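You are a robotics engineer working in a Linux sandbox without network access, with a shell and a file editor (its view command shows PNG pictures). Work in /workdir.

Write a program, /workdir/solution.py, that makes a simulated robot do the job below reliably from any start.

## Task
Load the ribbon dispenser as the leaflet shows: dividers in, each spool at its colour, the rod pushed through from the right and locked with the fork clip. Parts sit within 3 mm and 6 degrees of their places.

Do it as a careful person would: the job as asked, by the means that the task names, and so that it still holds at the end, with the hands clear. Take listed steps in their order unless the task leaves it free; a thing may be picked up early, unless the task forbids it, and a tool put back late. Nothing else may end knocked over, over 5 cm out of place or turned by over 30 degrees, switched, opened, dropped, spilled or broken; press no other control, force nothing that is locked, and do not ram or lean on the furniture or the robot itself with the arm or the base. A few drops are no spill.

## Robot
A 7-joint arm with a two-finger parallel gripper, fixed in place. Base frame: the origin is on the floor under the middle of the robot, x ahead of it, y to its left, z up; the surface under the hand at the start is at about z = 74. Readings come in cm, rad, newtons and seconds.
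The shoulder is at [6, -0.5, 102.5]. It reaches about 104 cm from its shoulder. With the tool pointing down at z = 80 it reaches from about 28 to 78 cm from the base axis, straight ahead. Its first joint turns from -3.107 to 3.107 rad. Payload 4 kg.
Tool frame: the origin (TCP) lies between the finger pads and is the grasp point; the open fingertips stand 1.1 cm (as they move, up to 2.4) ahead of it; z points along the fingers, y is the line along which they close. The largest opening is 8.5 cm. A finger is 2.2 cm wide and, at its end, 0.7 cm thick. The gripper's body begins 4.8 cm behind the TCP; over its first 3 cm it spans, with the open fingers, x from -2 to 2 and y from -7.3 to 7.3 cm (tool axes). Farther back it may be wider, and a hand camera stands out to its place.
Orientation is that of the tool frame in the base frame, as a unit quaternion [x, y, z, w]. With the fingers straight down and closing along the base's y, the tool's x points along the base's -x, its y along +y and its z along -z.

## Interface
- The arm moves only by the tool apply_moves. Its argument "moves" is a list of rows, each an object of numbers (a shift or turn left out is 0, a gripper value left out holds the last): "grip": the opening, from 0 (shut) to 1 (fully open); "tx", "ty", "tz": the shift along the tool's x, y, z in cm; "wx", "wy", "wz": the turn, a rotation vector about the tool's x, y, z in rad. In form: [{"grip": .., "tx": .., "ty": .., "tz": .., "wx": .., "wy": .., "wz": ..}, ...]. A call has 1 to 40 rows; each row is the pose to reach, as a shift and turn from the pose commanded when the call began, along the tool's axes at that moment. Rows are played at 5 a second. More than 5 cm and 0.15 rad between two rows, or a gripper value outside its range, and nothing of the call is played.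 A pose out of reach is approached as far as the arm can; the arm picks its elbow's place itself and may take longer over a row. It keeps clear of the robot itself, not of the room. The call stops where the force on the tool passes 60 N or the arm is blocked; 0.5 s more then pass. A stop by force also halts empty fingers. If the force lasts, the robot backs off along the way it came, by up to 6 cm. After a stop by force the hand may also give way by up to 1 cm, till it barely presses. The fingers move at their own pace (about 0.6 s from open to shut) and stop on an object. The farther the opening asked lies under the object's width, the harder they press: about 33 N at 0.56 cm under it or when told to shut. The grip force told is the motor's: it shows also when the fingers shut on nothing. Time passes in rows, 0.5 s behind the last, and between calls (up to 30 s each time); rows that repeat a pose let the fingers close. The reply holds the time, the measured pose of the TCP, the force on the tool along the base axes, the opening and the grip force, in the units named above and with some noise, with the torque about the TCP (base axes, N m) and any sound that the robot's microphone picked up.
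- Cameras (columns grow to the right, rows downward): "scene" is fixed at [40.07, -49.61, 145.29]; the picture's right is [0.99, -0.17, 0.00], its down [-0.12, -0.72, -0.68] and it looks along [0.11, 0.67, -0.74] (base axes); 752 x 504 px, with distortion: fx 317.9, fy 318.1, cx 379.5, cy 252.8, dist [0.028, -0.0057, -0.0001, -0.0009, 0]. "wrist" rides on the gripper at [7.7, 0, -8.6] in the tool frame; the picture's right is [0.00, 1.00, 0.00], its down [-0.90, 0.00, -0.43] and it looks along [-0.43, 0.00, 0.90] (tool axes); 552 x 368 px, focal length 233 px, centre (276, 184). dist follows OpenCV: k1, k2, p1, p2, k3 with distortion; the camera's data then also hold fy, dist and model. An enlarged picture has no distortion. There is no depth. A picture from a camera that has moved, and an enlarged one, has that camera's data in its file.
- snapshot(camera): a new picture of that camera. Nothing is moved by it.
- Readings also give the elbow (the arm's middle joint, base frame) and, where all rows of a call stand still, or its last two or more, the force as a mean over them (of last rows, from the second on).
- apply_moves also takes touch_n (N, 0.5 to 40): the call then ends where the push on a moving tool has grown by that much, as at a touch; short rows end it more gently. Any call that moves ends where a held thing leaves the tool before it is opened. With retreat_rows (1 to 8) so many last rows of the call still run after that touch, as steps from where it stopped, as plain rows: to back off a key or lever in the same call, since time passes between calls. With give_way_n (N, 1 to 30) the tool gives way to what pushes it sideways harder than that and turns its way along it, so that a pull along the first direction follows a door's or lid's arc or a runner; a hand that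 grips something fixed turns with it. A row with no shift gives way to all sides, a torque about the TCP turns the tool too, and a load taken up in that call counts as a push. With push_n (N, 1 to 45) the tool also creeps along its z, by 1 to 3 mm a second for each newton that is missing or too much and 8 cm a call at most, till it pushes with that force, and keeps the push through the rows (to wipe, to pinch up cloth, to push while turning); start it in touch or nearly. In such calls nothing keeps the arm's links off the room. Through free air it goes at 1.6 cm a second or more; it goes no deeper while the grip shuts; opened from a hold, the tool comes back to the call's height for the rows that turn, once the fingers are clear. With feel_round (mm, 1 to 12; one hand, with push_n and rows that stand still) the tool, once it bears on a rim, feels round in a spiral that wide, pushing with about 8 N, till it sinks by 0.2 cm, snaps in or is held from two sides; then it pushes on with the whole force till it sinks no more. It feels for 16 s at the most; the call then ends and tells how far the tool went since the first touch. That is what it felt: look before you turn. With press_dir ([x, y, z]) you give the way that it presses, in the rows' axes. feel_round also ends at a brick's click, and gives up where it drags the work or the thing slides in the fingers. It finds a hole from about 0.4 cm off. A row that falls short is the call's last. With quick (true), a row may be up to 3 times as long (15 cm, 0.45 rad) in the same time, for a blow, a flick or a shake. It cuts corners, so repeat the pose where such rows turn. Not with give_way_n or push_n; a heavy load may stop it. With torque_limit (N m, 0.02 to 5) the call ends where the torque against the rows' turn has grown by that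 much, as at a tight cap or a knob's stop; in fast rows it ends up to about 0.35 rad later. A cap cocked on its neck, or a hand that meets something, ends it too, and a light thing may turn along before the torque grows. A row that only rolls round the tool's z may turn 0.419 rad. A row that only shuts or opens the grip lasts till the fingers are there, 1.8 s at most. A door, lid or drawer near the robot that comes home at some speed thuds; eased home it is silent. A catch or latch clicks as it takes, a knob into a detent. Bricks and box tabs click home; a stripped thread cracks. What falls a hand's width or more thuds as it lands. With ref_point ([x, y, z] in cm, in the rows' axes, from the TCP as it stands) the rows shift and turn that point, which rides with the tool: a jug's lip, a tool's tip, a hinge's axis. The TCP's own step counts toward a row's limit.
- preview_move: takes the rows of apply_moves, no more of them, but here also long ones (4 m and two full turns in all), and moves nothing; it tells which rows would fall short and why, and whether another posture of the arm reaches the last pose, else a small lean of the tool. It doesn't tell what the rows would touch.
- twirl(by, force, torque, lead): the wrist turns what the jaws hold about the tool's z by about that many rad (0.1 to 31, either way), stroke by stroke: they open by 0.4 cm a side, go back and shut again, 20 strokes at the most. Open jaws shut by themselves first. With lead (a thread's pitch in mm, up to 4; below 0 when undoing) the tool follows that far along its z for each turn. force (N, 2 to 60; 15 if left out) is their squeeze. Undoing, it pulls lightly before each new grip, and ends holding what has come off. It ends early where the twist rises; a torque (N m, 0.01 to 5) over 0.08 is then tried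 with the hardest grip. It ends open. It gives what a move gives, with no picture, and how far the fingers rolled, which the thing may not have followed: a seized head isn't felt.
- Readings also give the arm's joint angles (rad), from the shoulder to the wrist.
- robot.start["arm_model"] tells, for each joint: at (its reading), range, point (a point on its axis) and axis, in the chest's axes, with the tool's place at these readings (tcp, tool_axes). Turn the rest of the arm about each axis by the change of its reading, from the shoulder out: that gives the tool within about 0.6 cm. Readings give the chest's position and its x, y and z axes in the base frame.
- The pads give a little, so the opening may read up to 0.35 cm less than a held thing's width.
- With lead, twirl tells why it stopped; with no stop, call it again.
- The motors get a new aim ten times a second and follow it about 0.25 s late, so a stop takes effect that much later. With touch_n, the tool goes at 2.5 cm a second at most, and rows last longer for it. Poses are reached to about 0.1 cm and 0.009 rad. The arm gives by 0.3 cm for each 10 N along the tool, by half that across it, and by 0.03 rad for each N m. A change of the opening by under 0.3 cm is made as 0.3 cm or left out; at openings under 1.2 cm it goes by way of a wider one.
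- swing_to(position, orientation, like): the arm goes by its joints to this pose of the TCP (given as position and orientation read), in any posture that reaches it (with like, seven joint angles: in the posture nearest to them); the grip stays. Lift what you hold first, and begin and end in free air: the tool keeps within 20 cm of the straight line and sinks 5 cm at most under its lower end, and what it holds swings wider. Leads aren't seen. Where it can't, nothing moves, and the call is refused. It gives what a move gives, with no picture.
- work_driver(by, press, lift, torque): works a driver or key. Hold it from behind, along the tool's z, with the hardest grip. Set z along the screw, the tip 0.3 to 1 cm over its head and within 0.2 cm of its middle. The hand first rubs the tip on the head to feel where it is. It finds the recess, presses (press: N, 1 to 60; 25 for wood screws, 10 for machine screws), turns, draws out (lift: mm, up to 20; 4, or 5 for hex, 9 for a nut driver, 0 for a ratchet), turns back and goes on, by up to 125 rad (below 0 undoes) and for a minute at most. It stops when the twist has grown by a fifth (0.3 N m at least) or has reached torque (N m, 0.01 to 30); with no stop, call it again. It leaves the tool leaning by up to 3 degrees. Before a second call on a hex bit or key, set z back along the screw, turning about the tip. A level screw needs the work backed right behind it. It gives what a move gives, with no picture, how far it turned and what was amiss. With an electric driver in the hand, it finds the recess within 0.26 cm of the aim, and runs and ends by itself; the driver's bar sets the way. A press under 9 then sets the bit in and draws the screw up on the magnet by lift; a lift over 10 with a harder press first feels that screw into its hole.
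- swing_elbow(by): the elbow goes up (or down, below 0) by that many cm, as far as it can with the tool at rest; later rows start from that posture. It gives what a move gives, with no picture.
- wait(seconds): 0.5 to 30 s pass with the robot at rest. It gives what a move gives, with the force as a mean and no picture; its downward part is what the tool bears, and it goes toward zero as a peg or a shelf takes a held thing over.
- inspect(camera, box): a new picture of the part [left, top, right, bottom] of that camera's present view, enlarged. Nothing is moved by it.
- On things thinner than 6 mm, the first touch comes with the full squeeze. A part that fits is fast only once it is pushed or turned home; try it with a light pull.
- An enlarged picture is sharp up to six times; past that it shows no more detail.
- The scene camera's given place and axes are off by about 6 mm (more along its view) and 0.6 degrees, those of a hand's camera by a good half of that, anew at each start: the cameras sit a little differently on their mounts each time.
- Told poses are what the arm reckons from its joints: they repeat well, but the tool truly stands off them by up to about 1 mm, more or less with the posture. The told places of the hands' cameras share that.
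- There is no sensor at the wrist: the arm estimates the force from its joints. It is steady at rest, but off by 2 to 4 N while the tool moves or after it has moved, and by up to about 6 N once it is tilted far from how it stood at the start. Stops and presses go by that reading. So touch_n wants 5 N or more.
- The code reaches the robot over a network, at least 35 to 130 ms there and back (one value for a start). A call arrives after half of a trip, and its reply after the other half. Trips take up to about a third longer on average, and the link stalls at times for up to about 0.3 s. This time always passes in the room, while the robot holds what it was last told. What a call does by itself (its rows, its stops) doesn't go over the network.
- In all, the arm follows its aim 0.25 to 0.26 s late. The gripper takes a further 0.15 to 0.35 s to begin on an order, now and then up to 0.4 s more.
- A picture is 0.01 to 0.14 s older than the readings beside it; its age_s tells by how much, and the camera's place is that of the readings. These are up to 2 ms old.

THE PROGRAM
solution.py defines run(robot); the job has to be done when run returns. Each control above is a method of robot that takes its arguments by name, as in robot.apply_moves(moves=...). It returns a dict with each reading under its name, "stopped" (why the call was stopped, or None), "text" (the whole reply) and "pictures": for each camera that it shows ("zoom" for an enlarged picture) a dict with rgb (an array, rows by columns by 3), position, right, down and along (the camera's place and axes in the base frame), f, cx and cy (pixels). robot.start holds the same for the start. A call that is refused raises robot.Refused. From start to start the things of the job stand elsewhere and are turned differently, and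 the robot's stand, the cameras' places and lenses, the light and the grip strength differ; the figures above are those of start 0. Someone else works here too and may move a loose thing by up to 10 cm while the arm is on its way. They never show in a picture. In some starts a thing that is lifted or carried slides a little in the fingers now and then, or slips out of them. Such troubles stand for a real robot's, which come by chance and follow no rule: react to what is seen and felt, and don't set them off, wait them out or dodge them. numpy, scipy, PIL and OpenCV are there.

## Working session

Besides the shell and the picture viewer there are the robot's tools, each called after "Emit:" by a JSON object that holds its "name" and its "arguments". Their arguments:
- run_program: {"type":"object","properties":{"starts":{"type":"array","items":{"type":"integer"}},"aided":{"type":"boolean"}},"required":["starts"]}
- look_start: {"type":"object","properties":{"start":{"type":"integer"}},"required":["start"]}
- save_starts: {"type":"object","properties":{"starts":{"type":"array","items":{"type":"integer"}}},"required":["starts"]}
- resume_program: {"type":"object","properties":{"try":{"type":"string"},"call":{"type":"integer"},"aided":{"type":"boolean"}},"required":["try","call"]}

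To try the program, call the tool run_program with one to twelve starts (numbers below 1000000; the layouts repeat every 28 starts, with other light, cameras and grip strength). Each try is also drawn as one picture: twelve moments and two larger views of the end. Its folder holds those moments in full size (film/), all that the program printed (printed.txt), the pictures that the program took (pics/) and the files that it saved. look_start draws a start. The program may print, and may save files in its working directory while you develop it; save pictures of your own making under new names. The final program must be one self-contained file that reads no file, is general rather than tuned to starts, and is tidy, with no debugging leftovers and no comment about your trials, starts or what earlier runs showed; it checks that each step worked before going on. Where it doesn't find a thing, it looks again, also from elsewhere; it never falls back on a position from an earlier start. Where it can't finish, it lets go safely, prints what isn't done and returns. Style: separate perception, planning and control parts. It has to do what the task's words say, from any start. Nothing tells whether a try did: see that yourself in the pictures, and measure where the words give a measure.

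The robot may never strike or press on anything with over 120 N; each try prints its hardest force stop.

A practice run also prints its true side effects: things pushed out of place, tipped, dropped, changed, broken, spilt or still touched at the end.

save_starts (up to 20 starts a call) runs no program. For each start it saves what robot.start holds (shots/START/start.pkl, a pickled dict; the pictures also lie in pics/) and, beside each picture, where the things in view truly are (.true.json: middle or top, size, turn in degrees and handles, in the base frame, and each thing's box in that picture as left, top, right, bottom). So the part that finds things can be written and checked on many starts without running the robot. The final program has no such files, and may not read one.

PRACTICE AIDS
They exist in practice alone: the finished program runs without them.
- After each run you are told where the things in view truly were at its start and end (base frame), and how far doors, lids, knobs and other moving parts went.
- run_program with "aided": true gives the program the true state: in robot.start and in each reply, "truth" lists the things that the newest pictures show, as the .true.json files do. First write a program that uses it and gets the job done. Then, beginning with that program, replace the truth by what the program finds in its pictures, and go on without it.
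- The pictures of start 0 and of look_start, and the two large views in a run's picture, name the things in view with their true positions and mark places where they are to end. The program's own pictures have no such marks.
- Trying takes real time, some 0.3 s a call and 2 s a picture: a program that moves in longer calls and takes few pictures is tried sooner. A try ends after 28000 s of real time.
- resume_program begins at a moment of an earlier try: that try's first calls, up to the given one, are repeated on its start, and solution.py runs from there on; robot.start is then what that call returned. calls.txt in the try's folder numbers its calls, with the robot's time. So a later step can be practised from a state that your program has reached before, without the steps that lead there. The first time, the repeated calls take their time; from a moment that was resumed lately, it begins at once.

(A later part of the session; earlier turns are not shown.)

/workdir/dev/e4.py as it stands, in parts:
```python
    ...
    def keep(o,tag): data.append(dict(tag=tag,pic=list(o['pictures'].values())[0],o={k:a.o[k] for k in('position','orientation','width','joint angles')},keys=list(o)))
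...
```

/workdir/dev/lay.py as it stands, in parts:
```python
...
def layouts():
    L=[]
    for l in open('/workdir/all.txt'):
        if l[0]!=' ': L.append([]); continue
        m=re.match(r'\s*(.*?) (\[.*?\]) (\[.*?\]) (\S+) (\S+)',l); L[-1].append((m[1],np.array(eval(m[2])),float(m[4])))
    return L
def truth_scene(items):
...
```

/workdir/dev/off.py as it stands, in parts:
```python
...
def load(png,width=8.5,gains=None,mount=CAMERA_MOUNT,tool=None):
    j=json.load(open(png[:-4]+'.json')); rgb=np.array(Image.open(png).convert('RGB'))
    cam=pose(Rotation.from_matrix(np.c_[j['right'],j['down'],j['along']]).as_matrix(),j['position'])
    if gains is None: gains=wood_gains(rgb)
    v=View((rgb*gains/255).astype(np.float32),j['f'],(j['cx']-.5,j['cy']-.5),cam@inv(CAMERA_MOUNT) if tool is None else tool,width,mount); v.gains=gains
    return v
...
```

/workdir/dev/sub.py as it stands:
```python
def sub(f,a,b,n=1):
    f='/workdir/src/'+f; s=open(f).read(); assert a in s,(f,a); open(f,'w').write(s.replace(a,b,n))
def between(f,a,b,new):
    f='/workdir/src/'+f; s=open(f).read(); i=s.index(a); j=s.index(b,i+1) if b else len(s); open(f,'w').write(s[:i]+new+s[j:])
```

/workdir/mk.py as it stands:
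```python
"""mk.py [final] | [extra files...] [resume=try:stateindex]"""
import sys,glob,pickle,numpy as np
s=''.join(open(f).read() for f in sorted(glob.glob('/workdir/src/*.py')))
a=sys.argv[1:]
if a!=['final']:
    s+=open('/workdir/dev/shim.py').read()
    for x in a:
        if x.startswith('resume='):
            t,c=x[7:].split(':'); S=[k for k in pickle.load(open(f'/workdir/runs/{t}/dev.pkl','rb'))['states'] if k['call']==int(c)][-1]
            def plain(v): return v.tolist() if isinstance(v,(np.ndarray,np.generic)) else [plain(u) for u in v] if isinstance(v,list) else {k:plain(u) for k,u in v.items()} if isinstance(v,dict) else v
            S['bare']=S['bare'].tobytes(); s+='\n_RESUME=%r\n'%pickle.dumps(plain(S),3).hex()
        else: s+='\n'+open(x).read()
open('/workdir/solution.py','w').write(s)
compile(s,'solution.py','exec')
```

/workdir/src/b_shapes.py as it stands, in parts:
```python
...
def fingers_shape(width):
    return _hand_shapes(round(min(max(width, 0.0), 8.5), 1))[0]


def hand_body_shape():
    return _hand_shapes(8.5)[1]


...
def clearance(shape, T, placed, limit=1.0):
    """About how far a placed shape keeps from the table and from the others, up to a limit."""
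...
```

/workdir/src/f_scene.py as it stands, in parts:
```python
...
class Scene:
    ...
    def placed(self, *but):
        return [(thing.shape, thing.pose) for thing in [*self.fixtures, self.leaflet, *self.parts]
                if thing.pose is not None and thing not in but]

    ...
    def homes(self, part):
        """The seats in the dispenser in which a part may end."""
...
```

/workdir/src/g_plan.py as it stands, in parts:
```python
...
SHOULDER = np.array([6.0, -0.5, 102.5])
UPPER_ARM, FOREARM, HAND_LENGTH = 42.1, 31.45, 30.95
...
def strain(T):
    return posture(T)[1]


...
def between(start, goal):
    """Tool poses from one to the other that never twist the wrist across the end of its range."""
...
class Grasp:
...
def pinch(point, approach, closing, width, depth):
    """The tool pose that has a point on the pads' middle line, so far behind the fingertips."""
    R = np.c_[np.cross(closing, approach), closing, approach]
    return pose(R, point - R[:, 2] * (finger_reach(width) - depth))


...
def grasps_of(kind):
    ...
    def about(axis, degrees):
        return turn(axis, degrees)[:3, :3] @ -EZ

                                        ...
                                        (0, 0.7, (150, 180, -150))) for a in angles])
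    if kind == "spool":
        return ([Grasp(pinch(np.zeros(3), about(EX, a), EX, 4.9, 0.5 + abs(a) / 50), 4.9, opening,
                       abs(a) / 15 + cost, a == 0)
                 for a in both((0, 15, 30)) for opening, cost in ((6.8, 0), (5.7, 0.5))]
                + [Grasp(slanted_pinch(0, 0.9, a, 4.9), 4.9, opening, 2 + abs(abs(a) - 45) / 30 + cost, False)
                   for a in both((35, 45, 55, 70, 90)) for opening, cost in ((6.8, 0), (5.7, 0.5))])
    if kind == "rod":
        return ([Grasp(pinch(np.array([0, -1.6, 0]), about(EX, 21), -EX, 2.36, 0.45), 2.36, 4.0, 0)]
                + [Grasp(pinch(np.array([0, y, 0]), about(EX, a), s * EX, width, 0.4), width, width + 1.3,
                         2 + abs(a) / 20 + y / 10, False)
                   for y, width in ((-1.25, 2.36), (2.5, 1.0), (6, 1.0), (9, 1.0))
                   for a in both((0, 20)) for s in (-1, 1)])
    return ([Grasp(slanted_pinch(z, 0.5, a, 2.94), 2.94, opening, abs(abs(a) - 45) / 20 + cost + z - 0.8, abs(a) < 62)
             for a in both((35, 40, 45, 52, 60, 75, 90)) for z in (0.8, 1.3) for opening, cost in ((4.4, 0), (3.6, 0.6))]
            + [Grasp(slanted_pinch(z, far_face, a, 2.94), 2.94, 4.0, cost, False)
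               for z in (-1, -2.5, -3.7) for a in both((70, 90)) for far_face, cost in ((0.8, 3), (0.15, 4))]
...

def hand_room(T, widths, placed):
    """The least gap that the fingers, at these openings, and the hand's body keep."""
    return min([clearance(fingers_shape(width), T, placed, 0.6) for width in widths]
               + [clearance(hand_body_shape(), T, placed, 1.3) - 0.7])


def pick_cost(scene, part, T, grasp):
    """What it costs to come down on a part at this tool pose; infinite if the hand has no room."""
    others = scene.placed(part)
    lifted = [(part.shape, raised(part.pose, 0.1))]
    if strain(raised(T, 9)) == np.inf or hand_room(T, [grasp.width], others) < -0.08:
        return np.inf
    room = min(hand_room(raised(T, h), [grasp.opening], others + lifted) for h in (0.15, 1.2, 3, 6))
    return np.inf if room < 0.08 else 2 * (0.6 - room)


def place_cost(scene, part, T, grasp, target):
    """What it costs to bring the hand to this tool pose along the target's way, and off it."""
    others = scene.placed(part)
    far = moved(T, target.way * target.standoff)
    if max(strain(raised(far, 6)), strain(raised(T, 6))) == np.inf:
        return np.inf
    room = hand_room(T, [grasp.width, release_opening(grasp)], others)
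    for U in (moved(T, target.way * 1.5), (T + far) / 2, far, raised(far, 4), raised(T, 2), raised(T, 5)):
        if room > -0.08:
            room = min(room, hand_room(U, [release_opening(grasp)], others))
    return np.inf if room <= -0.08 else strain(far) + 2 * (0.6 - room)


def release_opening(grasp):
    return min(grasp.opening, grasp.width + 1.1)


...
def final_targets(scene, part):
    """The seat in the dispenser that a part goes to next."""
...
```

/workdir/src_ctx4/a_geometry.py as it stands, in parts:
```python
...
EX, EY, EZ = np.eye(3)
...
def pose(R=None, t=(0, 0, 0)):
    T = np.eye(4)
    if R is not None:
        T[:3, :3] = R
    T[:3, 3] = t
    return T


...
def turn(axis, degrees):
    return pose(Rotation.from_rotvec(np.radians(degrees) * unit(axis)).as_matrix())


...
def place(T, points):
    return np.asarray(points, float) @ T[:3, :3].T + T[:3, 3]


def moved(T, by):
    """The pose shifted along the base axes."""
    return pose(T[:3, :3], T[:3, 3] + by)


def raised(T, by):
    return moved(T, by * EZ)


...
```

```bash
cd /workdir; cat > /tmp/a.py <<'E'
import pickle,glob,numpy as np
for f in sorted(glob.glob('shots/*/start.pkl'),key=lambda f:int(f.split('/')[1])):
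    s=pickle.load(open(f,'rb')); j=s['arm_model']
    print(f.split('/')[1],s['chest position'],s['chest axes'][0],np.round(s['position'],0),end=' | ')
print(str(j)[:900])
E
python3 /tmp/a.py
```

```text
0 [0.01, -0.01, 102.48] [1.0, -0.0002, 0.0] [ 42.  19. 106.] | 1 [-0.01, -0.01, 102.5] [1.0, -0.0002, 0.0] [ 38.  17. 100.] | 2 [0.01, 0.01, 102.49] [1.0, -0.0002, 0.0] [ 36. -26. 108.] | 3 [0.01, 0.01, 102.47] [1.0, 0.0, 0.0] [ 46.  -1. 102.] | 4 [-0.01, 0.01, 102.46] [1.0, -0.0002, 0.0] [ 37. -28. 107.] | 5 [-0.01, -0.02, 102.48] [1.0, -0.0002, 0.0] [ 44.  13. 107.] | 6 [-0.01, -0.0, 102.48] [1.0, -0.0002, 0.0] [ 49.  24. 105.] | 7 [0.0, 0.0, 102.47] [1.0, 0.0, 0.0] [ 37. -28. 107.] | 8 [-0.0, -0.01, 102.48] [1.0, -0.0002, 0.0] [ 45.  11. 104.] | 9 [0.01, -0.01, 102.48] [1.0, -0.0002, 0.0] [ 43.  17. 103.] | 10 [-0.0, 0.0, 102.5] [1.0, -0.0002, 0.0] [ 32. -35. 108.] | 11 [0.0, -0.0, 102.49] [1.0, -0.0002, 0.0] [ 46. -11. 104.] | 12 [0.01, 0.01, 102.5] [1.0, -0.0002, 0.0] [ 30. -35. 105.] | 13 [-0.01, -0.0, 102.47] [1.0, 0.0, 0.0] [50.  3. 98.] | 14 [-0.0, 0.0, 102.49] [1.0, -0.0002, 0.0] [ 44.  14. 104.] | 15 [-0.01, -0.01, 102.49] [1.0, -0.0002, 0.0] [ 46.   1. 108.] | 16 [-0.02, -0.02, 102.49] [1.0, 0.0, 0.0] [ 43.  33. 106.] | 17 [0.01, 0.01, 102.48] [1.0, -0.0002, 0.0] [ 45.  -2. 104.] | 18 [-0.0, -0.01, 102.47] [1.0, -0.0002, 0.0] [ 25.  36. 100.] | 19 [-0.02, 0.01, 102.49] [1.0, -0.0002, 0.0] [ 44. -13. 106.] | 20 [-0.0, 0.0, 102.47] [1.0, -0.0002, 0.0] [ 44. -22. 108.] | 21 [-0.0, 0.01, 102.49] [1.0, -0.0002, 0.0] [ 50. -21. 100.] | 22 [0.01, -0.02, 102.5] [1.0, 0.0, 0.0] [ 42. -35.  98.] | 23 [0.02, -0.01, 102.48] [1.0, -0.0002, 0.0] [ 41.  14. 108.] | 24 [0.0, -0.0, 102.49] [1.0, -0.0002, 0.0] [ 42. -20. 108.] | 25 [-0.01, 0.01, 102.5] [1.0, -0.0002, 0.0] [ 48.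   6. 103.] | 26 [0.01, -0.0, 102.48] [1.0, -0.0002, 0.0] [ 45.  11. 106.] | 27 [0.0, 0.01, 102.47] [1.0, -0.0002, 0.0] [ 51.   9. 101.] | {'at': [-0.34645, 0.52866, -0.87616, 1.47637, 0.41033, 1.32575, 2.58064], 'range': [[-3.05433, 3.05433], [-2.19911, 2.19911], [-3.05433, 3.05433], [0.03491, 2.53073], [-3.05433, 3.05433], [-2.04204, 2.04204], [-3.05433, 3.05433]], 'point': [[6.0, 0.0, -12.84], [5.82, -0.51, 0.0], [15.58, -4.71, 18.17], [25.3, -7.78, 36.58], [42.17, 3.51, 31.83], [50.87, 9.0, 29.28], [50.9, 9.04, 12.54]], 'axis': [[0.0, 0.0, 1.0], [0.3395, 0.9406, 0.0], [-0.4744, 0.1712, -0.8635], [-0.4067, 0.8273, 0.3875], [-0.822, -0.5165, 0.24], [-0.532, 0.8468, 0.0003], [-0.0021, -0.0017, 1.0]], 'slides': [False, False, False, False, False, False, False], 'tcp': [50.93, 9.07, -1.67], 'tool_axes': [[-1.0, 0.0, -0.0021], [0.0, 1.0, 0.0017], [0.0021, 0.0017, -1.0]]}
```

```bash
cd /workdir; cat > /tmp/a.py <<'E'
import sys; sys.argv=['x']
exec(open('/workdir/dev/lay.py').read())
L=layouts()
for k in (2,):
    sc=truth_scene(L[k])
    for p,T in zip(sc.dividers,sc.homes(sc.dividers[0])): p.pose=T
    for p in sc.spools.values(): p.pose=sc.homes(p)[0]
    tg=final_targets(sc,sc.rod); o=sc.placed(sc.rod)
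    for lean in (21,18):
      g=Grasp(pinch(np.array([0, -1.6, 0]), turn(EX,lean)[:3,:3]@-EZ, -EX, 2.36, 0.45), 2.36, 4.0, 0)
      for roll in (-50,-40,-30,-20):
        T=tg[0].pose@turn(EY,roll)@g.tool; far=moved(T,tg[0].way*tg[0].standoff)
        ds=np.arange(0,19.2,1.5)
        print(lean,roll,'span %.1f'%np.linalg.norm(place(raised(far,6),(0,0,-HAND_LENGTH))-SHOULDER),'fing',np.round([clearance(fingers_shape(2.36),moved(T,tg[0].way*d),o,0.6) for d in ds],1),'body',np.round([clearance(hand_body_shape(),moved(T,tg[0].way*d),o,1.3) for d in ds],1))
E
python3 /tmp/a.py
```

```text
21 -50 span 67.4 fing [ 0.3  0.6  0.6  0.3 -0.   0.2  0.  -0.   0.5  0.6  0.6  0.6  0.6] body [1.3 1.3 1.3 1.3 1.3 1.3 1.3 1.3 1.3 1.3 1.3 1.3 1.3]
21 -40 span 69.6 fing [0.3 0.6 0.6 0.6 0.6 0.6 0.2 0.1 0.5 0.6 0.6 0.6 0.6] body [1.3 1.3 1.3 1.3 1.3 1.3 1.3 1.3 1.3 1.3 1.3 1.3 1.3]
21 -30 span 72.4 fing [0.4 0.6 0.6 0.6 0.6 0.6 0.4 0.4 0.6 0.6 0.6 0.6 0.6] body [1.3 1.3 1.3 1.3 1.3 1.3 1.3 1.3 1.3 1.3 1.3 1.3 1.3]
21 -20 span 75.6 fing [0.3 0.6 0.6 0.6 0.6 0.6 0.5 0.4 0.6 0.6 0.6 0.6 0.6] body [1.3 1.3 1.3 1.3 1.3 1.3 1.3 1.3 1.3 1.3 1.3 1.3 1.3]
18 -50 span 65.8 fing [ 0.4  0.6  0.6  0.4  0.   0.2  0.  -0.   0.5  0.6  0.6  0.6  0.6] body [1.3 1.3 1.3 1.3 1.3 1.3 1.3 1.3 1.3 1.3 1.3 1.3 1.3]
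18 -40 span 68.1 fing [0.4 0.6 0.6 0.6 0.6 0.6 0.2 0.1 0.5 0.6 0.6 0.6 0.6] body [1.3 1.3 1.3 1.3 1.3 1.3 1.3 1.3 1.3 1.3 1.3 1.3 1.3]
18 -30 span 71.0 fing [0.3 0.6 0.6 0.6 0.6 0.6 0.3 0.4 0.6 0.6 0.6 0.6 0.6] body [1.3 1.3 1.3 1.3 1.3 1.3 1.3 1.3 1.3 1.3 1.3 1.3 1.3]
18 -20 span 74.4 fing [0.3 0.6 0.6 0.6 0.6 0.6 0.5 0.4 0.6 0.6 0.6 0.6 0.6] body [1.3 1.3 1.3 1.3 1.3 1.3 1.3 1.3 1.3 1.3 1.3 1.3 1.3]
```

```bash
cd /workdir; cat > /tmp/e.py <<'E'
exec(open('dev/sub.py').read())
between('g_plan.py','    room = hand_room(T, [grasp.width, release_opening(grasp)], others)','def release_opening','''    way_in = [moved(T, target.way * back) for back in np.arange(0, target.standoff, 1.5)] + [far, raised(far, 4)]
    way_out = [raised(T, height) for height in (0, 1.5, 3, 5)]
    room = np.inf
    for U, width in chain(product(way_out, [release_opening(grasp)]), product(way_in, [grasp.width])):
        room = min(room, hand_room(U, width, others))
        if room < -0.08:
            return np.inf
    return strain(far) + 2 * (0.6 - room)


''')
sub('g_plan.py','''def hand_room(T, widths, placed):
    """The least gap that the fingers, at these openings, and the hand's body keep."""
    return min([clearance(fingers_shape(width), T, placed, 0.6) for width in widths]
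               + [clearance(hand_body_shape(), T, placed, 1.3) - 0.7])''','''def hand_room(T, width, placed):
    """The least gap that the fingers, at this opening, and the hand's body keep."""
    return min(clearance(fingers_shape(width), T, placed, 0.6), clearance(hand_body_shape(), T, placed, 1.3) - 0.7)''')
sub('g_plan.py','hand_room(T, [grasp.width], others)','hand_room(T, grasp.width, others)')
sub('g_plan.py','hand_room(raised(T, h), [grasp.opening], others + lifted)','hand_room(raised(T, h), grasp.opening, others + lifted)')
sub('g_plan.py','''[Grasp(pinch(np.array([0, -1.6, 0]), about(EX, 21), -EX, 2.36, 0.45), 2.36, 4.0, 0)]''','''[Grasp(pinch(np.array([0, -1.6, 0]), about(EX, a), -EX, 2.36, 0.45), 2.36, 4.0, cost)
                 for a, cost in ((21, 0), (18, 0.4))]''')
E
python3 /tmp/e.py; grep -n "hand_room" src/*.py;  (timeout 550 python3 dev/lay.py $(seq 0 2 27) > /tmp/l0.txt 2>&1 &  timeout 550 python3 dev/lay.py $(seq 1 2 27) > /tmp/l1.txt 2>&1; wait); sort -n /tmp/l0.txt /tmp/l1.txt; python3 mk.py
```

```text
src/g_plan.py:210:def hand_room(T, width, placed):
src/g_plan.py:219:    if strain(raised(T, 9)) == np.inf or hand_room(T, grasp.width, others) < -0.08:
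src/g_plan.py:221:    room = min(hand_room(raised(T, h), grasp.opening, others + lifted) for h in (0.15, 1.2, 3, 6))
src/g_plan.py:235:        room = min(room, hand_room(U, width, others))
0 rod c0.0 L21 s0.0>in36d s0.0 | cli c0.0 L40 s0.6>out45d s0.0
1 rod c0.0 L21 s0.0>in23d s0.0 | cli c0.0 L40 s0.6>out45d s0.0
2 rod c0.4 L18 s0.0>in35d s0.0 | cli c2.2 L5 s0.0>table | cli c0.0 L40 s0.2>out45u s0.1
3 rod c0.0 L23 s0.1>in23d s0.0 | cli c0.0 L40 s0.7>out45d s0.0
4 rod c0.0 L21 s0.0>in36d s0.0 | cli c0.0 L40 s0.2>out45d s0.0
5 rod c0.0 L21 s0.0>in29d s0.0 | cli c4.0 L5 s0.0>table | cli c0.0 L40 s0.1>out45u s0.2
6 rod c0.0 L21 s0.0>in21d s0.0 | cli c0.0 L40 s0.3>out45d s0.1
7 rod c0.0 L21 s0.0>in23d s0.0 | cli c1.5 L10 s0.1>table | cli c0.5 L40 s0.2>in45u s0.1
8 rod c0.0 L21 s0.0>in23d s0.0 | cli c1.5 L10 s0.0>table | cli c0.8 L45 s0.6>in40d s0.0
9 rod c0.0 L21 s0.0>in36d s0.0 | cli c0.0 L40 s0.1>out45d s0.0
10 rod c0.0 L21 s0.0>in23d s0.0 | cli c1.5 L10 s0.1>table | cli c0.0 L40 s0.2>out45u s0.2
11 rod c0.4 L18 s0.0>in21d s0.0 | cli c1.5 L10 s0.0>table | cli c0.0 L40 s0.6>out45d s0.0
12 rod c0.0 L21 s0.0>in21d s0.0 | cli c1.5 L10 s0.1>table | cli c0.2 L45 s0.6>out40d s0.4
13 rod c0.0 L21 s0.0>in21d s0.0 | cli c0.0 L40 s0.6>out45d s0.0
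14 rod c0.0 L21 s0.0>in29d s0.0 | cli c0.0 L40 s0.6>out45d s0.0
15 rod c0.0 L21 s0.0>in23d s0.0 | cli c1.2 L25 s0.1>out60u s0.3
16 rod c0.0 L23 s0.3>in23d s0.0 | cli c0.8 L25 s0.1>out60u s0.4
17 rod c0.0 L21 s0.0>in21d s0.0 | cli c1.5 L10 s0.0>table | cli c0.8 L45 s0.6>in40d s0.0
18 rod c0.0 L21 s0.0>in21d s0.0 | cli c2.2 L5 s0.9>table | cli c0.8 L45 s0.6>in40d s0.0
19 rod c0.0 L23 s0.1>in21d s0.0 | cli c0.2 L45 s0.6>out40d s0.1
20 rod c0.0 L21 s0.0>in29d s0.0 | cli c4.0 L5 s0.1>table | cli c0.0 L40 s0.6>out45d s0.0
21 rod c0.0 L23 s0.0>in21d s0.0 | cli c0.5 L40 s0.4>in45u s0.2
22 rod c2.6 L0 s0.1>table | rod c0.0 L19 s0.0>in29d s0.0 | cli c0.0 L40 s0.6>out45d s0.0
23 rod c0.0 L21 s0.0>in21d s0.0 | cli c2.2 L5 s0.1>table | cli c0.8 L45 s0.6>in40d s0.0
24 rod c0.0 L23 s0.0>in21d s0.0 | cli c1.5 L10 s0.2>table | cli c0.0 L40 s0.2>out45u s0.2
25 rod c0.0 L21 s0.0>in29d s0.0 | cli c0.0 L40 s0.0>out45d s0.0
26 rod c0.0 L21 s0.0>in23d s0.0 | cli c4.0 L5 s0.2>table | cli c0.2 L45 s0.6>out40d s0.0
27 rod c0.0 L21 s0.0>in21d s0.0 | cli c4.0 L5 s0.0>table | cli c0.5 L40 s0.1>in45u s0.1
```

Emit:
{"name": "save_starts", "arguments": {"starts": [1000,50001,777777,999999]}}

```text
shots/1000: start.pkl, pics/000_scene.true.json, pics/000_wrist.true.json
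shots/50001: start.pkl, pics/000_scene.true.json, pics/000_wrist.true.json
shots/777777: start.pkl, pics/000_scene.true.json, pics/000_wrist.true.json
shots/999999: start.pkl, pics/000_scene.true.json, pics/000_wrist.true.json
```

```bash
cd /workdir; cat > /tmp/a.py <<'E'
import pickle,glob,numpy as np,json
for k in (1000,20,50001,21,777777,21,999999,7):
    s=pickle.load(open(f'shots/{k}/start.pkl','rb'))
    t=json.load(open(f'shots/{k}/pics/000_scene.true.json'))
    things=t if isinstance(t,list) else t.get('things',t)
    print(k,k%28,s['chest position'],np.round(s['position'],0),[str(x)[:150] for x in things if 'dispenser' in str(x)[:60]][:1])
E
python3 /tmp/a.py
```

```text
1000 20 [-0.0, -0.02, 102.48] [ 49.  12. 103.] ["{'name': 'white ribbon dispenser', 'centre': [64.4, -8.9, 76.9], 'size': [20.5, 9.2, 5.9], 'yaw': -89.0, 'tilt': 0, 'foot_top_z': [74.0, 79.9], 'box':"]
20 20 [-0.0, 0.0, 102.47] [ 44. -22. 108.] ["{'name': 'white ribbon dispenser', 'centre': [64.4, -8.9, 76.9], 'size': [20.5, 9.2, 5.9], 'yaw': -89.0, 'tilt': 0, 'foot_top_z': [74.0, 79.9], 'box':"]
50001 21 [0.0, 0.01, 102.48] [ 42.  19. 107.] ["{'name': 'white ribbon dispenser', 'centre': [61.6, -6.4, 76.9], 'size': [20.5, 9.2, 5.9], 'yaw': 102.0, 'tilt': 0, 'foot_top_z': [74.0, 79.9], 'box':"]
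21 21 [-0.0, 0.01, 102.49] [ 50. -21. 100.] ["{'name': 'white ribbon dispenser', 'centre': [61.6, -6.4, 76.9], 'size': [20.5, 9.2, 5.9], 'yaw': 102.0, 'tilt': 0, 'foot_top_z': [74.0, 79.9], 'box':"]
777777 21 [-0.01, 0.0, 102.48] [ 47.  -6. 101.] ["{'name': 'white ribbon dispenser', 'centre': [61.6, -6.4, 76.9], 'size': [20.5, 9.2, 5.9], 'yaw': 102.0, 'tilt': 0, 'foot_top_z': [74.0, 79.9], 'box':"]
21 21 [-0.0, 0.01, 102.49] [ 50. -21. 100.] ["{'name': 'white ribbon dispenser', 'centre': [61.6, -6.4, 76.9], 'size': [20.5, 9.2, 5.9], 'yaw': 102.0, 'tilt': 0, 'foot_top_z': [74.0, 79.9], 'box':"]
999999 7 [-0.02, -0.0, 102.49] [ 33. -32. 101.] ["{'name': 'white ribbon dispenser', 'centre': [66.8, -1.9, 76.9], 'size': [20.5, 9.2, 5.9], 'yaw': -97.0, 'tilt': 0, 'foot_top_z': [74.0, 79.9], 'box':"]
7 7 [0.0, 0.0, 102.47] [ 37. -28. 107.] ["{'name': 'white ribbon dispenser', 'centre': [66.8, -1.9, 76.9], 'size': [20.5, 9.2, 5.9], 'yaw': -97.0, 'tilt': 0, 'foot_top_z': [74.0, 79.9], 'box':"]
```

Emit:
{"name": "run_program", "arguments": {"starts": [55,46,30,50]}}

```text
start 55: the program ran to its end; ended at 568 s after 372 calls; force stops 0; side effects: none; picture: runs/021_start55/film.png
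truly, at the start (base frame, cm): white ribbon dispenser middle [64.9, 5.2, 76.9], turned -96.0 degrees; red ribbon spool middle [51.0, 8.5, 77.1], turned -160.0 degrees; yellow ribbon spool middle [45.5, 23.8, 77.1], turned -160.0 degrees; green ribbon spool middle [52.8, 3.5, 77.1], turned -160.0 degrees; blue ribbon spool middle [47.4, 18.7, 77.1], turned -160.0 degrees; pink ribbon spool middle [49.2, 13.6, 77.1], turned -160.0 degrees; black divider middle [78.3, 9.4, 77.3], turned -93.0 degrees; black divider middle [78.0, 4.9, 77.3], turned -93.0 degrees; black divider middle [77.8, 0.4, 77.3], turned -93.0 degrees; black divider middle [77.6, -4.1, 77.3], turned -93.0 degrees; orange fork clip middle [72.7, 15.8, 74.7], turned -3.0 degrees; spindle rod middle [45.1, -12.6, 76.5], turned -18.0 degrees; rod rest middle [45.5, -11.6, 75.4], turned -108.0 degrees; spool rest middle [49.2, 13.6, 74.6], turned -70.0 degrees; divider rest middle [78.0, 4.9, 74.9], turned -93.0 degrees
truly, at the end (base frame, cm): white ribbon dispenser middle [64.9, 5.2, 76.9], turned -96.0 degrees; red ribbon spool middle [65.4, 10.6, 78.0], turned -6.0 degrees; yellow ribbon spool middle [65.2, 7.9, 78.0], turned -6.0 degrees; green ribbon spool middle [64.9, 4.9, 78.0], turned -7.0 degrees; blue ribbon spool middle [64.5, 2.1, 78.0], turned -6.0 degrees; pink ribbon spool middle [64.2, -0.7, 78.0], turned 174.0 degrees; black divider middle [64.7, 3.5, 78.2], turned -96.0 degrees; black divider middle [65.0, 6.4, 78.2], turned -95.0 degrees; black divider middle [64.4, 0.7, 78.2], turned -96.0 degrees; black divider middle [65.3, 9.2, 78.2], turned -95.0 degrees; orange fork clip middle [65.7, 12.9, 78.7], turned -96.0 degrees; spindle rod middle [64.8, 4.7, 78.0], turned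 -6.0 degrees; spool rest middle [49.2, 13.6, 74.6], turned -70.0 degrees; divider rest middle [78.0, 4.9, 74.9], turned -93.0 degrees; leaflet middle [93.2, 3.0, 87.3], turned -90.0 degrees; rod rest middle [45.5, -11.6, 75.4], turned -107.0 degrees
The dispenser is loaded and locked.

start 46: the program ran to its end; ended at 462 s after 283 calls; force stops 0; side effects: none; picture: runs/021_start46/film.png
truly, at the start (base frame, cm): white ribbon dispenser middle [59.2, 23.1, 76.9], turned -89.0 degrees; red ribbon spool middle [42.3, 23.7, 77.1], turned -178.0 degrees; yellow ribbon spool middle [41.8, 39.9, 77.1], turned -178.0 degrees; green ribbon spool middle [42.5, 18.3, 77.1], turned -178.0 degrees; blue ribbon spool middle [41.9, 34.5, 77.1], turned -178.0 degrees; pink ribbon spool middle [42.1, 29.1, 77.1], turned -178.0 degrees; black divider middle [72.4, 25.8, 77.3], turned -90.0 degrees; black divider middle [72.4, 21.3, 77.3], turned -90.0 degrees; black divider middle [72.4, 16.8, 77.3], turned -90.0 degrees; black divider middle [72.4, 12.3, 77.3], turned -90.0 degrees; orange fork clip middle [55.4, 41.8, 74.5], turned 58.0 degrees; spindle rod middle [52.4, 0.8, 76.5], turned 36.0 degrees; white shelf bar middle [49.8, -23.8, 74.8], turned -90.0 degrees; white shelf bar middle [57.3, -23.8, 74.8], turned -90.0 degrees; pink header card middle [73.1, -23.8, 81.3], turned -90.0 degrees; white shelf bar middle [64.8, -23.8, 74.8], turned -90.0 degrees
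truly, at the end (base frame, cm): white ribbon dispenser middle [59.3, 23.2, 76.9], turned -89.0 degrees; red ribbon spool middle [59.3, 28.8, 78.0], turned -179.0 degrees; yellow ribbon spool middle [59.3, 26.0, 78.0], turned 1.0 degrees; green ribbon spool middle [59.3, 23.1, 78.0], turned 1.0 degrees; blue ribbon spool middle [59.4, 20.3, 78.0], turned 1.0 degrees; pink ribbon spool middle [59.5, 17.3, 78.0], turned -179.0 degrees; black divider middle [59.3, 21.6, 78.2], turned -89.0 degrees; black divider middle [59.2, 27.3, 78.2], turned -89.0 degrees; black divider middle [59.3, 24.4, 78.2], turned -89.0 degrees; black divider middle [59.3, 18.7, 78.2], turned -89.0 degrees; orange fork clip middle [59.1, 31.0, 78.7], turned 91.0 degrees; spindle rod middle [59.3, 22.7, 78.0], turned -179.0 degrees; divider rest middle [72.4, 21.3, 74.9], turned -90.0 degrees; leaflet middle [89.1, 21.7, 87.3], turned -90.0 degrees; spool rest middle [42.1, 29.1, 74.6], turned -88.0 degrees; rod rest middle [51.8, 1.7, 75.4], turned -54.0 degrees
The dispenser is loaded and locked.

start 30: the program ran to its end; ended at 442 s after 284 calls; force stops 0; side effects: none; picture: runs/021_start30/film.png
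truly, at the start (base frame, cm): white ribbon dispenser middle [66.2, -7.5, 76.9], turned -80.0 degrees; red ribbon spool middle [53.2, 0.4, 77.1], turned -168.0 degrees; yellow ribbon spool middle [49.8, 16.2, 77.1], turned -168.0 degrees; green ribbon spool middle [54.3, -4.9, 77.1], turned -168.0 degrees; blue ribbon spool middle [51.0, 10.9, 77.1], turned -168.0 degrees; pink ribbon spool middle [52.1, 5.6, 77.1], turned -168.0 degrees; black divider middle [78.1, 2.1, 77.3], turned -91.0 degrees; black divider middle [78.0, -2.4, 77.3], turned -91.0 degrees; black divider middle [77.9, -6.9, 77.3], turned -91.0 degrees; black divider middle [77.8, -11.4, 77.3], turned -91.0 degrees; orange fork clip middle [69.7, 13.4, 74.5], turned 0.0 degrees; spindle rod middle [61.4, -32.5, 76.5], turned -37.0 degrees; spool rest middle [52.1, 5.6, 74.6], turned -78.0 degrees; blue sweet roll middle [45.8, 57.0, 77.8], turned -90.0 degrees; pink sweet roll middle [54.8, 57.0, 77.8], turned -90.0 degrees
truly, at the end (base frame, cm): white ribbon dispenser middle [66.2, -7.5, 76.9], turned -81.0 degrees; red ribbon spool middle [65.4, -2.1, 78.0], turned -171.0 degrees; yellow ribbon spool middle [65.8, -4.8, 78.0], turned -170.0 degrees; green ribbon spool middle [66.2, -7.6, 78.0], turned -171.0 degrees; blue ribbon spool middle [66.8, -10.5, 78.0], turned -171.0 degrees; pink ribbon spool middle [67.2, -13.4, 78.0], turned 9.0 degrees; black divider middle [66.0, -6.3, 78.2], turned -81.0 degrees; black divider middle [66.9, -11.9, 78.2], turned -81.0 degrees; black divider middle [65.6, -3.5, 78.2], turned -81.0 degrees; black divider middle [66.5, -9.1, 78.2], turned -81.0 degrees; orange fork clip middle [65.0, 0.2, 78.7], turned -81.0 degrees; spindle rod middle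 [66.3, -7.9, 78.0], turned 9.0 degrees; divider rest middle [78.0, -2.4, 74.9], turned -91.0 degrees; spool rest middle [52.1, 5.6, 74.6], turned -78.0 degrees; leaflet middle [93.2, -7.0, 87.3], turned -90.0 degrees
The dispenser is loaded and locked.

start 50: the program ran to its end; ended at 1047 s after 692 calls; force stops 0; side effects: none; picture: runs/021_start50/film.png
truly, at the start (base frame, cm): white ribbon dispenser middle [62.4, -17.3, 76.9], turned -98.0 degrees; red ribbon spool middle [43.3, -8.6, 77.1], turned 155.0 degrees; yellow ribbon spool middle [50.1, 6.1, 77.1], turned 155.0 degrees; green ribbon spool middle [41.0, -13.5, 77.1], turned 155.0 degrees; blue ribbon spool middle [47.8, 1.2, 77.1], turned 155.0 degrees; pink ribbon spool middle [45.6, -3.7, 77.1], turned 155.0 degrees; black divider middle [73.6, -7.5, 77.3], turned -90.0 degrees; black divider middle [73.6, -12.0, 77.3], turned -90.0 degrees; black divider middle [73.6, -16.5, 77.3], turned -90.0 degrees; black divider middle [73.6, -21.0, 77.3], turned -90.0 degrees; orange fork clip middle [63.0, 3.2, 74.5], turned 156.0 degrees; spindle rod middle [60.2, -39.6, 76.5], turned 27.0 degrees; spool rest middle [45.6, -3.7, 74.6], turned -115.0 degrees; divider rest middle [73.6, -12.0, 74.9], turned -90.0 degrees; pink sweet roll middle [49.8, 47.0, 77.8], turned -90.0 degrees
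truly, at the end (base frame, cm): white ribbon dispenser middle [62.4, -17.3, 76.9], turned -99.0 degrees; red ribbon spool middle [63.3, -12.0, 78.0], turned -9.0 degrees; yellow ribbon spool middle [62.8, -14.5, 78.0], turned -9.0 degrees; green ribbon spool middle [62.4, -17.3, 78.0], turned -9.0 degrees; blue ribbon spool middle [62.0, -20.4, 78.0], turned 171.0 degrees; pink ribbon spool middle [61.6, -23.1, 78.0], turned 170.0 degrees; black divider middle [62.2, -18.9, 78.2], turned -99.0 degrees; black divider middle [61.7, -21.7, 78.2], turned -99.0 degrees; black divider middle [62.6, -16.1, 78.2], turned -99.0 degrees; black divider middle [63.1, -13.3, 78.2], turned -99.0 degrees; orange fork clip middle [63.7, -9.5, 78.7], turned -99.0 degrees; spindle rod middle [62.3, -17.7, 78.0], turned -9.0 degrees; spool rest middle [45.6, -3.7, 74.6], turned -115.0 degrees; divider rest middle [73.6, -11.9, 74.9], turned -90.0 degrees; leaflet middle [88.2, -17.0, 87.3], turned -90.0 degrees; rod rest middle [60.0, -36.5, 75.4], turned -64.0 degrees
divider is not in its seat. | rod is not where it should be.x9 | The dispenser is loaded and locked.
```

```bash
cd /workdir; ls runs/021_start50; grep -n "SETBACK" -B7 runs/021_start50/log.txt | cut -c1-170 | head -70; grep -n "^pick.* rod" -A9 runs/021_start50/log.txt | tail -50 | cut -c1-170
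```

```text
calls.txt
dev.pkl
film
film.png
log.txt
pics
printed.txt
solution.py
45-   fit#78 measure_held divider [19, 20] d [-0.03 -0.02 -0.05 | 0.2 -0.1 0.6] e0.59 t0.92 s0.87
46-   fit#79 measure_fixture dispenser [19, 20] d [-0.00 0.00 0.01 | -0.0 0.0 -0.0] e0.66 t0.73 s0.88
47-   glide @63 touch off [-0.04  0.05  0.95] F [0.5, -0.6, 0.5] 
48-let_go @63 t94 lean 8 left [0.03 0.00 0.12 | -0.1 0.1 0.1]
49-   fit#80 measure_fixture dispenser [21] d [0.01 0.00 -0.01 | 0.0 0.0 -0.1] e0.75 t0.79 s0.78
50-   fit#81 measure divider [21] d [-0.09 0.09 0.81 | -0.2 -0.6 4.2] e0.40 t0.91 s0.98
51-   fit#82 measure divider [21] d [-0.01 -0.00 0.03 | 0.0 -0.0 -0.0] e0.40 t0.90 s0.98
52:SETBACK @67 the divider is not in its seat
--
241-   fit#278 measure rod [103] d [0.00 -0.00 -0.00 | -0.0 0.0 0.0] e0.69 t0.79 s1.00
242-pick @309 t445 rod
243-   fit#280 measure rod [104, 105] d [0.05 -0.02 -0.26 | 0.7 -0.0 0.2] e0.62 t0.87 s1.00
244-   fit#281 measure rod [105] d [-0.01 0.01 0.02 | -0.0 -0.0 0.0] e0.73 t0.83 s1.00
245-   plan w2.4 o4.0 c0.0 tool [43.63 -43.91 77.1 lean 19 final True cpu 0.1
246-   fit#283 measure rod [104, 105, 106] d [0.01 -0.02 -0.15 | 0.0 -0.0 -0.1] e0.52 t0.91 s1.00
247-   fit#284 measure rod [106] d [-0.04 -0.09 0.10 | -0.0 -0.0 0.0] e0.34 t0.96 s1.00
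248:SETBACK @316 the rod is not where it should be
--
263-   find_loose clip #323 [61.47 3.87 74.45 | 53.4 -82.3 -89.5] e0.57 t0.99 s1.00
264-pick @346 t500 rod
265-   fit#325 measure rod [121, 122] d [0.10 -0.01 -0.12 | -0.2 -0.0 0.0] e0.59 t0.85 s1.00
266-   fit#326 measure rod [122] d [0.03 0.02 0.06 | 0.0 -0.0 0.0] e0.53 t0.90 s1.00
267-   plan w2.4 o4.0 c0.4 tool [43.64 -43.78 77.2 lean 15 final True cpu 0.1
268-   fit#328 measure rod [121, 122, 123] d [-0.00 -0.05 -0.15 | -0.0 -0.0 0.1] e0.49 t0.89 s1.00
269-   fit#329 measure rod [123] d [-0.05 -0.15 0.14 | -0.0 0.0 0.0] e0.30 t0.96 s1.00
270:SETBACK @353 the rod is not where it should be
--
285-   find_loose clip #368 [61.47 3.85 74.38 | 53.8 -83.0 -88.9] e0.64 t0.99 s1.00
286-pick @383 t555 rod
287-   fit#370 measure rod [138, 139] d [0.15 -0.06 -0.27 | 1.0 -0.0 0.1] e0.62 t0.84 s1.00
288-   fit#371 measure rod [139] d [-0.02 0.00 0.04 | -0.0 0.0 0.0] e0.75 t0.73 s1.00
289-   plan w2.4 o4.0 c0.0 tool [43.66 -43.96 77.0 lean 19 final True cpu 0.1
290-   fit#373 measure rod [138, 139, 140] d [0.05 -0.06 -0.24 | 0.0 0.0 -0.2] e0.50 t0.87 s1.00
291-   fit#374 measure rod [140] d [-0.07 0.12 0.04 | -0.0 0.0 -0.0] e0.31 t0.97 s1.00
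292:SETBACK @390 the rod is not where it should be
--
307-   find_loose clip #413 [61.48 3.87 74.33 | 53.9 -82.7 -89.2] e0.62 t0.99 s1.00
308-pick @420 t610 rod
309-   fit#415 measure rod [155, 156] d [0.14 0.03 -0.17 | 0.1 0.0 -0.3] e0.58 t0.89 s1.00
310-   fit#416 measure rod [156] d [0.04 0.01 0.16 | 0.0 -0.0 0.0] e0.52 t0.93 s1.00
311-   plan w2.4 o4.0 c0.0 tool [43.64 -43.94 77.0 lean 19 final True cpu 0.1
312-   fit#418 measure rod [155, 156, 157] d [0.02 -0.03 -0.14 | -0.0 -0.0 -0.1] e0.48 t0.91 s1.00
313-   fit#419 measure rod [157] d [-0.05 -0.01 0.05 | -0.0 -0.0 0.0] e0.31 t0.97 s1.00
314:SETBACK @427 the rod is not where it should be
--
329-   find_loose clip #458 [61.47 3.88 74.42 | 53.4 -82.1 -89.4] e0.57 t0.99 s1.00
330-pick @457 t666 rod
331-   fit#460 measure rod [172, 173] d [0.09 0.07 -0.16 | 0.1 0.0 0.0] e0.64 t0.89 s1.00
332-   fit#461 measure rod [173] d [-0.01 0.01 0.02 | 0.0 0.0 0.0] e0.74 t0.85 s1.00
333-   plan w2.4 o4.0 c0.4 tool [43.63 -43.77 77.2 lean 15 final True cpu 0.1
334-   fit#463 measure rod [172, 173, 174] d [0.00 -0.03 -0.10 | 0.0 0.0 0.0] e0.54 t0.91 s1.00
335-   fit#464 measure rod [174] d [-0.02 0.01 0.03 | -0.0 0.0 -0.0] e0.33 t0.94 s1.00
336:SETBACK @464 the rod is not where it should be
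--
351-   find_loose clip #503 [61.48 3.86 74.40 | 53.6 -82.7 -89.0] e0.59 t0.99 s1.00
352-pick @494 t724 rod
353-   fit#505 measure rod [189, 190] d [0.11 -0.01 -0.20 | 0.3 -0.0 -0.0] e0.57 t0.88 s1.00
354-   fit#506 measure rod [190] d [0.03 -0.02 0.13 | -0.0 0.0 -0.0] e0.53 t0.94 s1.00
355-   plan w2.4 o4.0 c0.4 tool [43.66 -43.86 77.0 lean 16 final True cpu 0.1
356-   fit#508 measure rod [189, 190, 191] d [-0.00 -0.00 -0.11 | 0.0 -0.0 0.1] e0.48 t0.91 s1.00
357-   fit#509 measure rod [191] d [-0.06 -0.03 0.04 | -0.0 0.0 -0.0] e0.35 t0.97 s1.00
358:SETBACK @501 the rod is not where it should be
--
373-   find_loose clip #548 [61.44 3.84 74.47 | 53.7 -82.6 -89.2] e0.59 t0.99 s1.00
374-pick @531 t781 rod
375-   fit#550 measure rod [206, 207] d [0.10 0.07 -0.39 | -0.1 0.0 0.2] e0.60 t0.86 s1.00
376-   fit#551 measure rod [207] d [-0.05 0.01 0.24 | 0.0 -0.0 0.0] e0.75 t0.81 s1.00
377-   plan w2.4 o4.0 c0.0 tool [43.56 -43.86 77.2 lean 18 final True cpu 0.2
378-   fit#553 measure rod [206, 207, 208] d [0.01 -0.03 -0.09 | -0.0 -0.0 -0.0] e0.48 t0.88 s1.00
379-   fit#554 measure rod [208] d [-0.00 -0.01 0.01 | 0.0 0.0 0.0] e0.30 t0.96 s1.00
356-   fit#508 measure rod [189, 190, 191] d [-0.00 -0.00 -0.11 | 0.0 -0.0 0.1] e0.48 t0.91 s1.00
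357-   fit#509 measure rod [191] d [-0.06 -0.03 0.04 | -0.0 0.0 -0.0] e0.35 t0.97 s1.00
358-SETBACK @501 the rod is not where it should be
359-take_stock @503 t740 
360-   find_fixture dispenser #513 [62.46 -17.68 74.03 | 0.0 0.0 -8.2] e0.71 t0.46 s1.00
361-   find_fixture rack #517 [73.48 -11.98 74.02 | 0.0 0.0 0.2] e0.64 t0.95 s0.75
--
374:pick @531 t781 rod
375-   fit#550 measure rod [206, 207] d [0.10 0.07 -0.39 | -0.1 0.0 0.2] e0.60 t0.86 s1.00
376-   fit#551 measure rod [207] d [-0.05 0.01 0.24 | 0.0 -0.0 0.0] e0.75 t0.81 s1.00
377-   plan w2.4 o4.0 c0.0 tool [43.56 -43.86 77.2 lean 18 final True cpu 0.2
378-   fit#553 measure rod [206, 207, 208] d [0.01 -0.03 -0.09 | -0.0 -0.0 -0.0] e0.48 t0.88 s1.00
379-   fit#554 measure rod [208] d [-0.00 -0.01 0.01 | 0.0 0.0 0.0] e0.30 t0.96 s1.00
380-SETBACK @538 the rod is not where it should be
381-take_stock @540 t797 
382-   find_fixture dispenser #558 [62.45 -17.61 74.02 | 0.0 0.0 -8.5] e0.71 t0.48 s0.85
383-   find_fixture rack #562 [73.57 -12.00 74.01 | 0.0 0.0 0.3] e0.70 t0.96 s0.57
--
396:pick @568 t842 rod
397-   fit#595 measure rod [223, 224] d [0.11 0.06 -0.13 | -0.3 0.0 0.1] e0.61 t0.88 s1.00
398-   fit#596 measure rod [224] d [0.01 0.01 0.03 | -0.0 0.0 -0.0] e0.53 t0.93 s1.00
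399-   plan w2.4 o4.0 c0.4 tool [43.64 -43.76 77.3 lean 15 final True cpu 0.2
400-   fit#598 measure rod [223, 224, 225] d [-0.01 -0.03 -0.15 | -0.0 0.0 0.1] e0.51 t0.89 s1.00
401-   fit#599 measure rod [225] d [-0.05 -0.05 0.06 | -0.0 -0.0 0.0] e0.32 t0.93 s1.00
402-SETBACK @575 the rod is not where it should be
403-take_stock @577 t858 
404-   find_fixture dispenser #603 [62.46 -17.59 74.04 | 0.0 0.0 -8.2] e0.68 t0.47 s1.00
405-   find_fixture rack #607 [73.75 -11.95 74.00 | 0.0 0.0 0.3] e0.65 t0.94 s0.79
--
418:pick @605 t900 rod
419-   fit#640 measure rod [240, 241] d [0.11 0.05 -0.08 | -1.0 -0.0 -0.2] e0.64 t0.86 s1.00
420-   fit#641 measure rod [241] d [-0.01 0.01 0.02 | 0.0 -0.0 -0.0] e0.74 t0.82 s1.00
421-   plan w2.4 o4.0 c0.4 tool [43.63 -43.75 77.3 lean 15 final True cpu 0.2
422-   fit#643 measure rod [240, 241, 242] d [0.01 -0.04 -0.17 | 0.0 0.0 0.1] e0.53 t0.88 s1.00
423-   fit#644 measure rod [242] d [0.14 0.08 -0.09 | 0.0 -0.0 -0.0] e0.33 t0.89 s1.00
424-SETBACK @612 the rod is not where it should be
425-take_stock @614 t916 
426-   find_fixture dispenser #648 [62.41 -17.59 74.01 | 0.0 0.0 -8.3] e0.71 t0.45 s1.00
427-   find_fixture rack #652 [73.46 -11.90 74.02 | 0.0 0.0 0.2] e0.65 t0.95 s0.75
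--
440:pick @642 t957 rod
441-   fit#685 measure rod [257, 258] d [0.09 -0.01 -0.20 | 0.3 -0.0 0.0] e0.59 t0.88 s1.00
442-   fit#686 measure rod [258] d [0.02 -0.01 0.12 | 0.0 0.0 0.0] e0.54 t0.94 s1.00
443-   plan w2.4 o4.0 c0.0 tool [43.61 -43.92 77.0 lean 19 final True cpu 0.2
444-   fit#688 measure rod [257, 258, 259] d [-0.00 -0.04 -0.12 | 0.0 -0.0 0.0] e0.51 t0.91 s1.00
445-   fit#689 measure rod [259] d [-0.02 -0.06 0.05 | 0.0 0.0 -0.0] e0.35 t0.97 s1.00
446-   fit#691 measure_held rod [260] d [0.13 -0.02 0.16 | -0.0 -0.3 -0.3] e0.77 t0.95 s1.00
447-   fit#692 fit_held_rod rod [260] d [-0.00 -0.00 0.00 | -0.0 -0.0 -0.0] e0.77 t0.95 s1.00
448-   fit#693 fit_held_rod rod [260] d [-0.00 -0.00 -0.00 | -0.0 0.0 -0.0] e0.77 t0.95 s1.00
449-put @653 t977 rod
```

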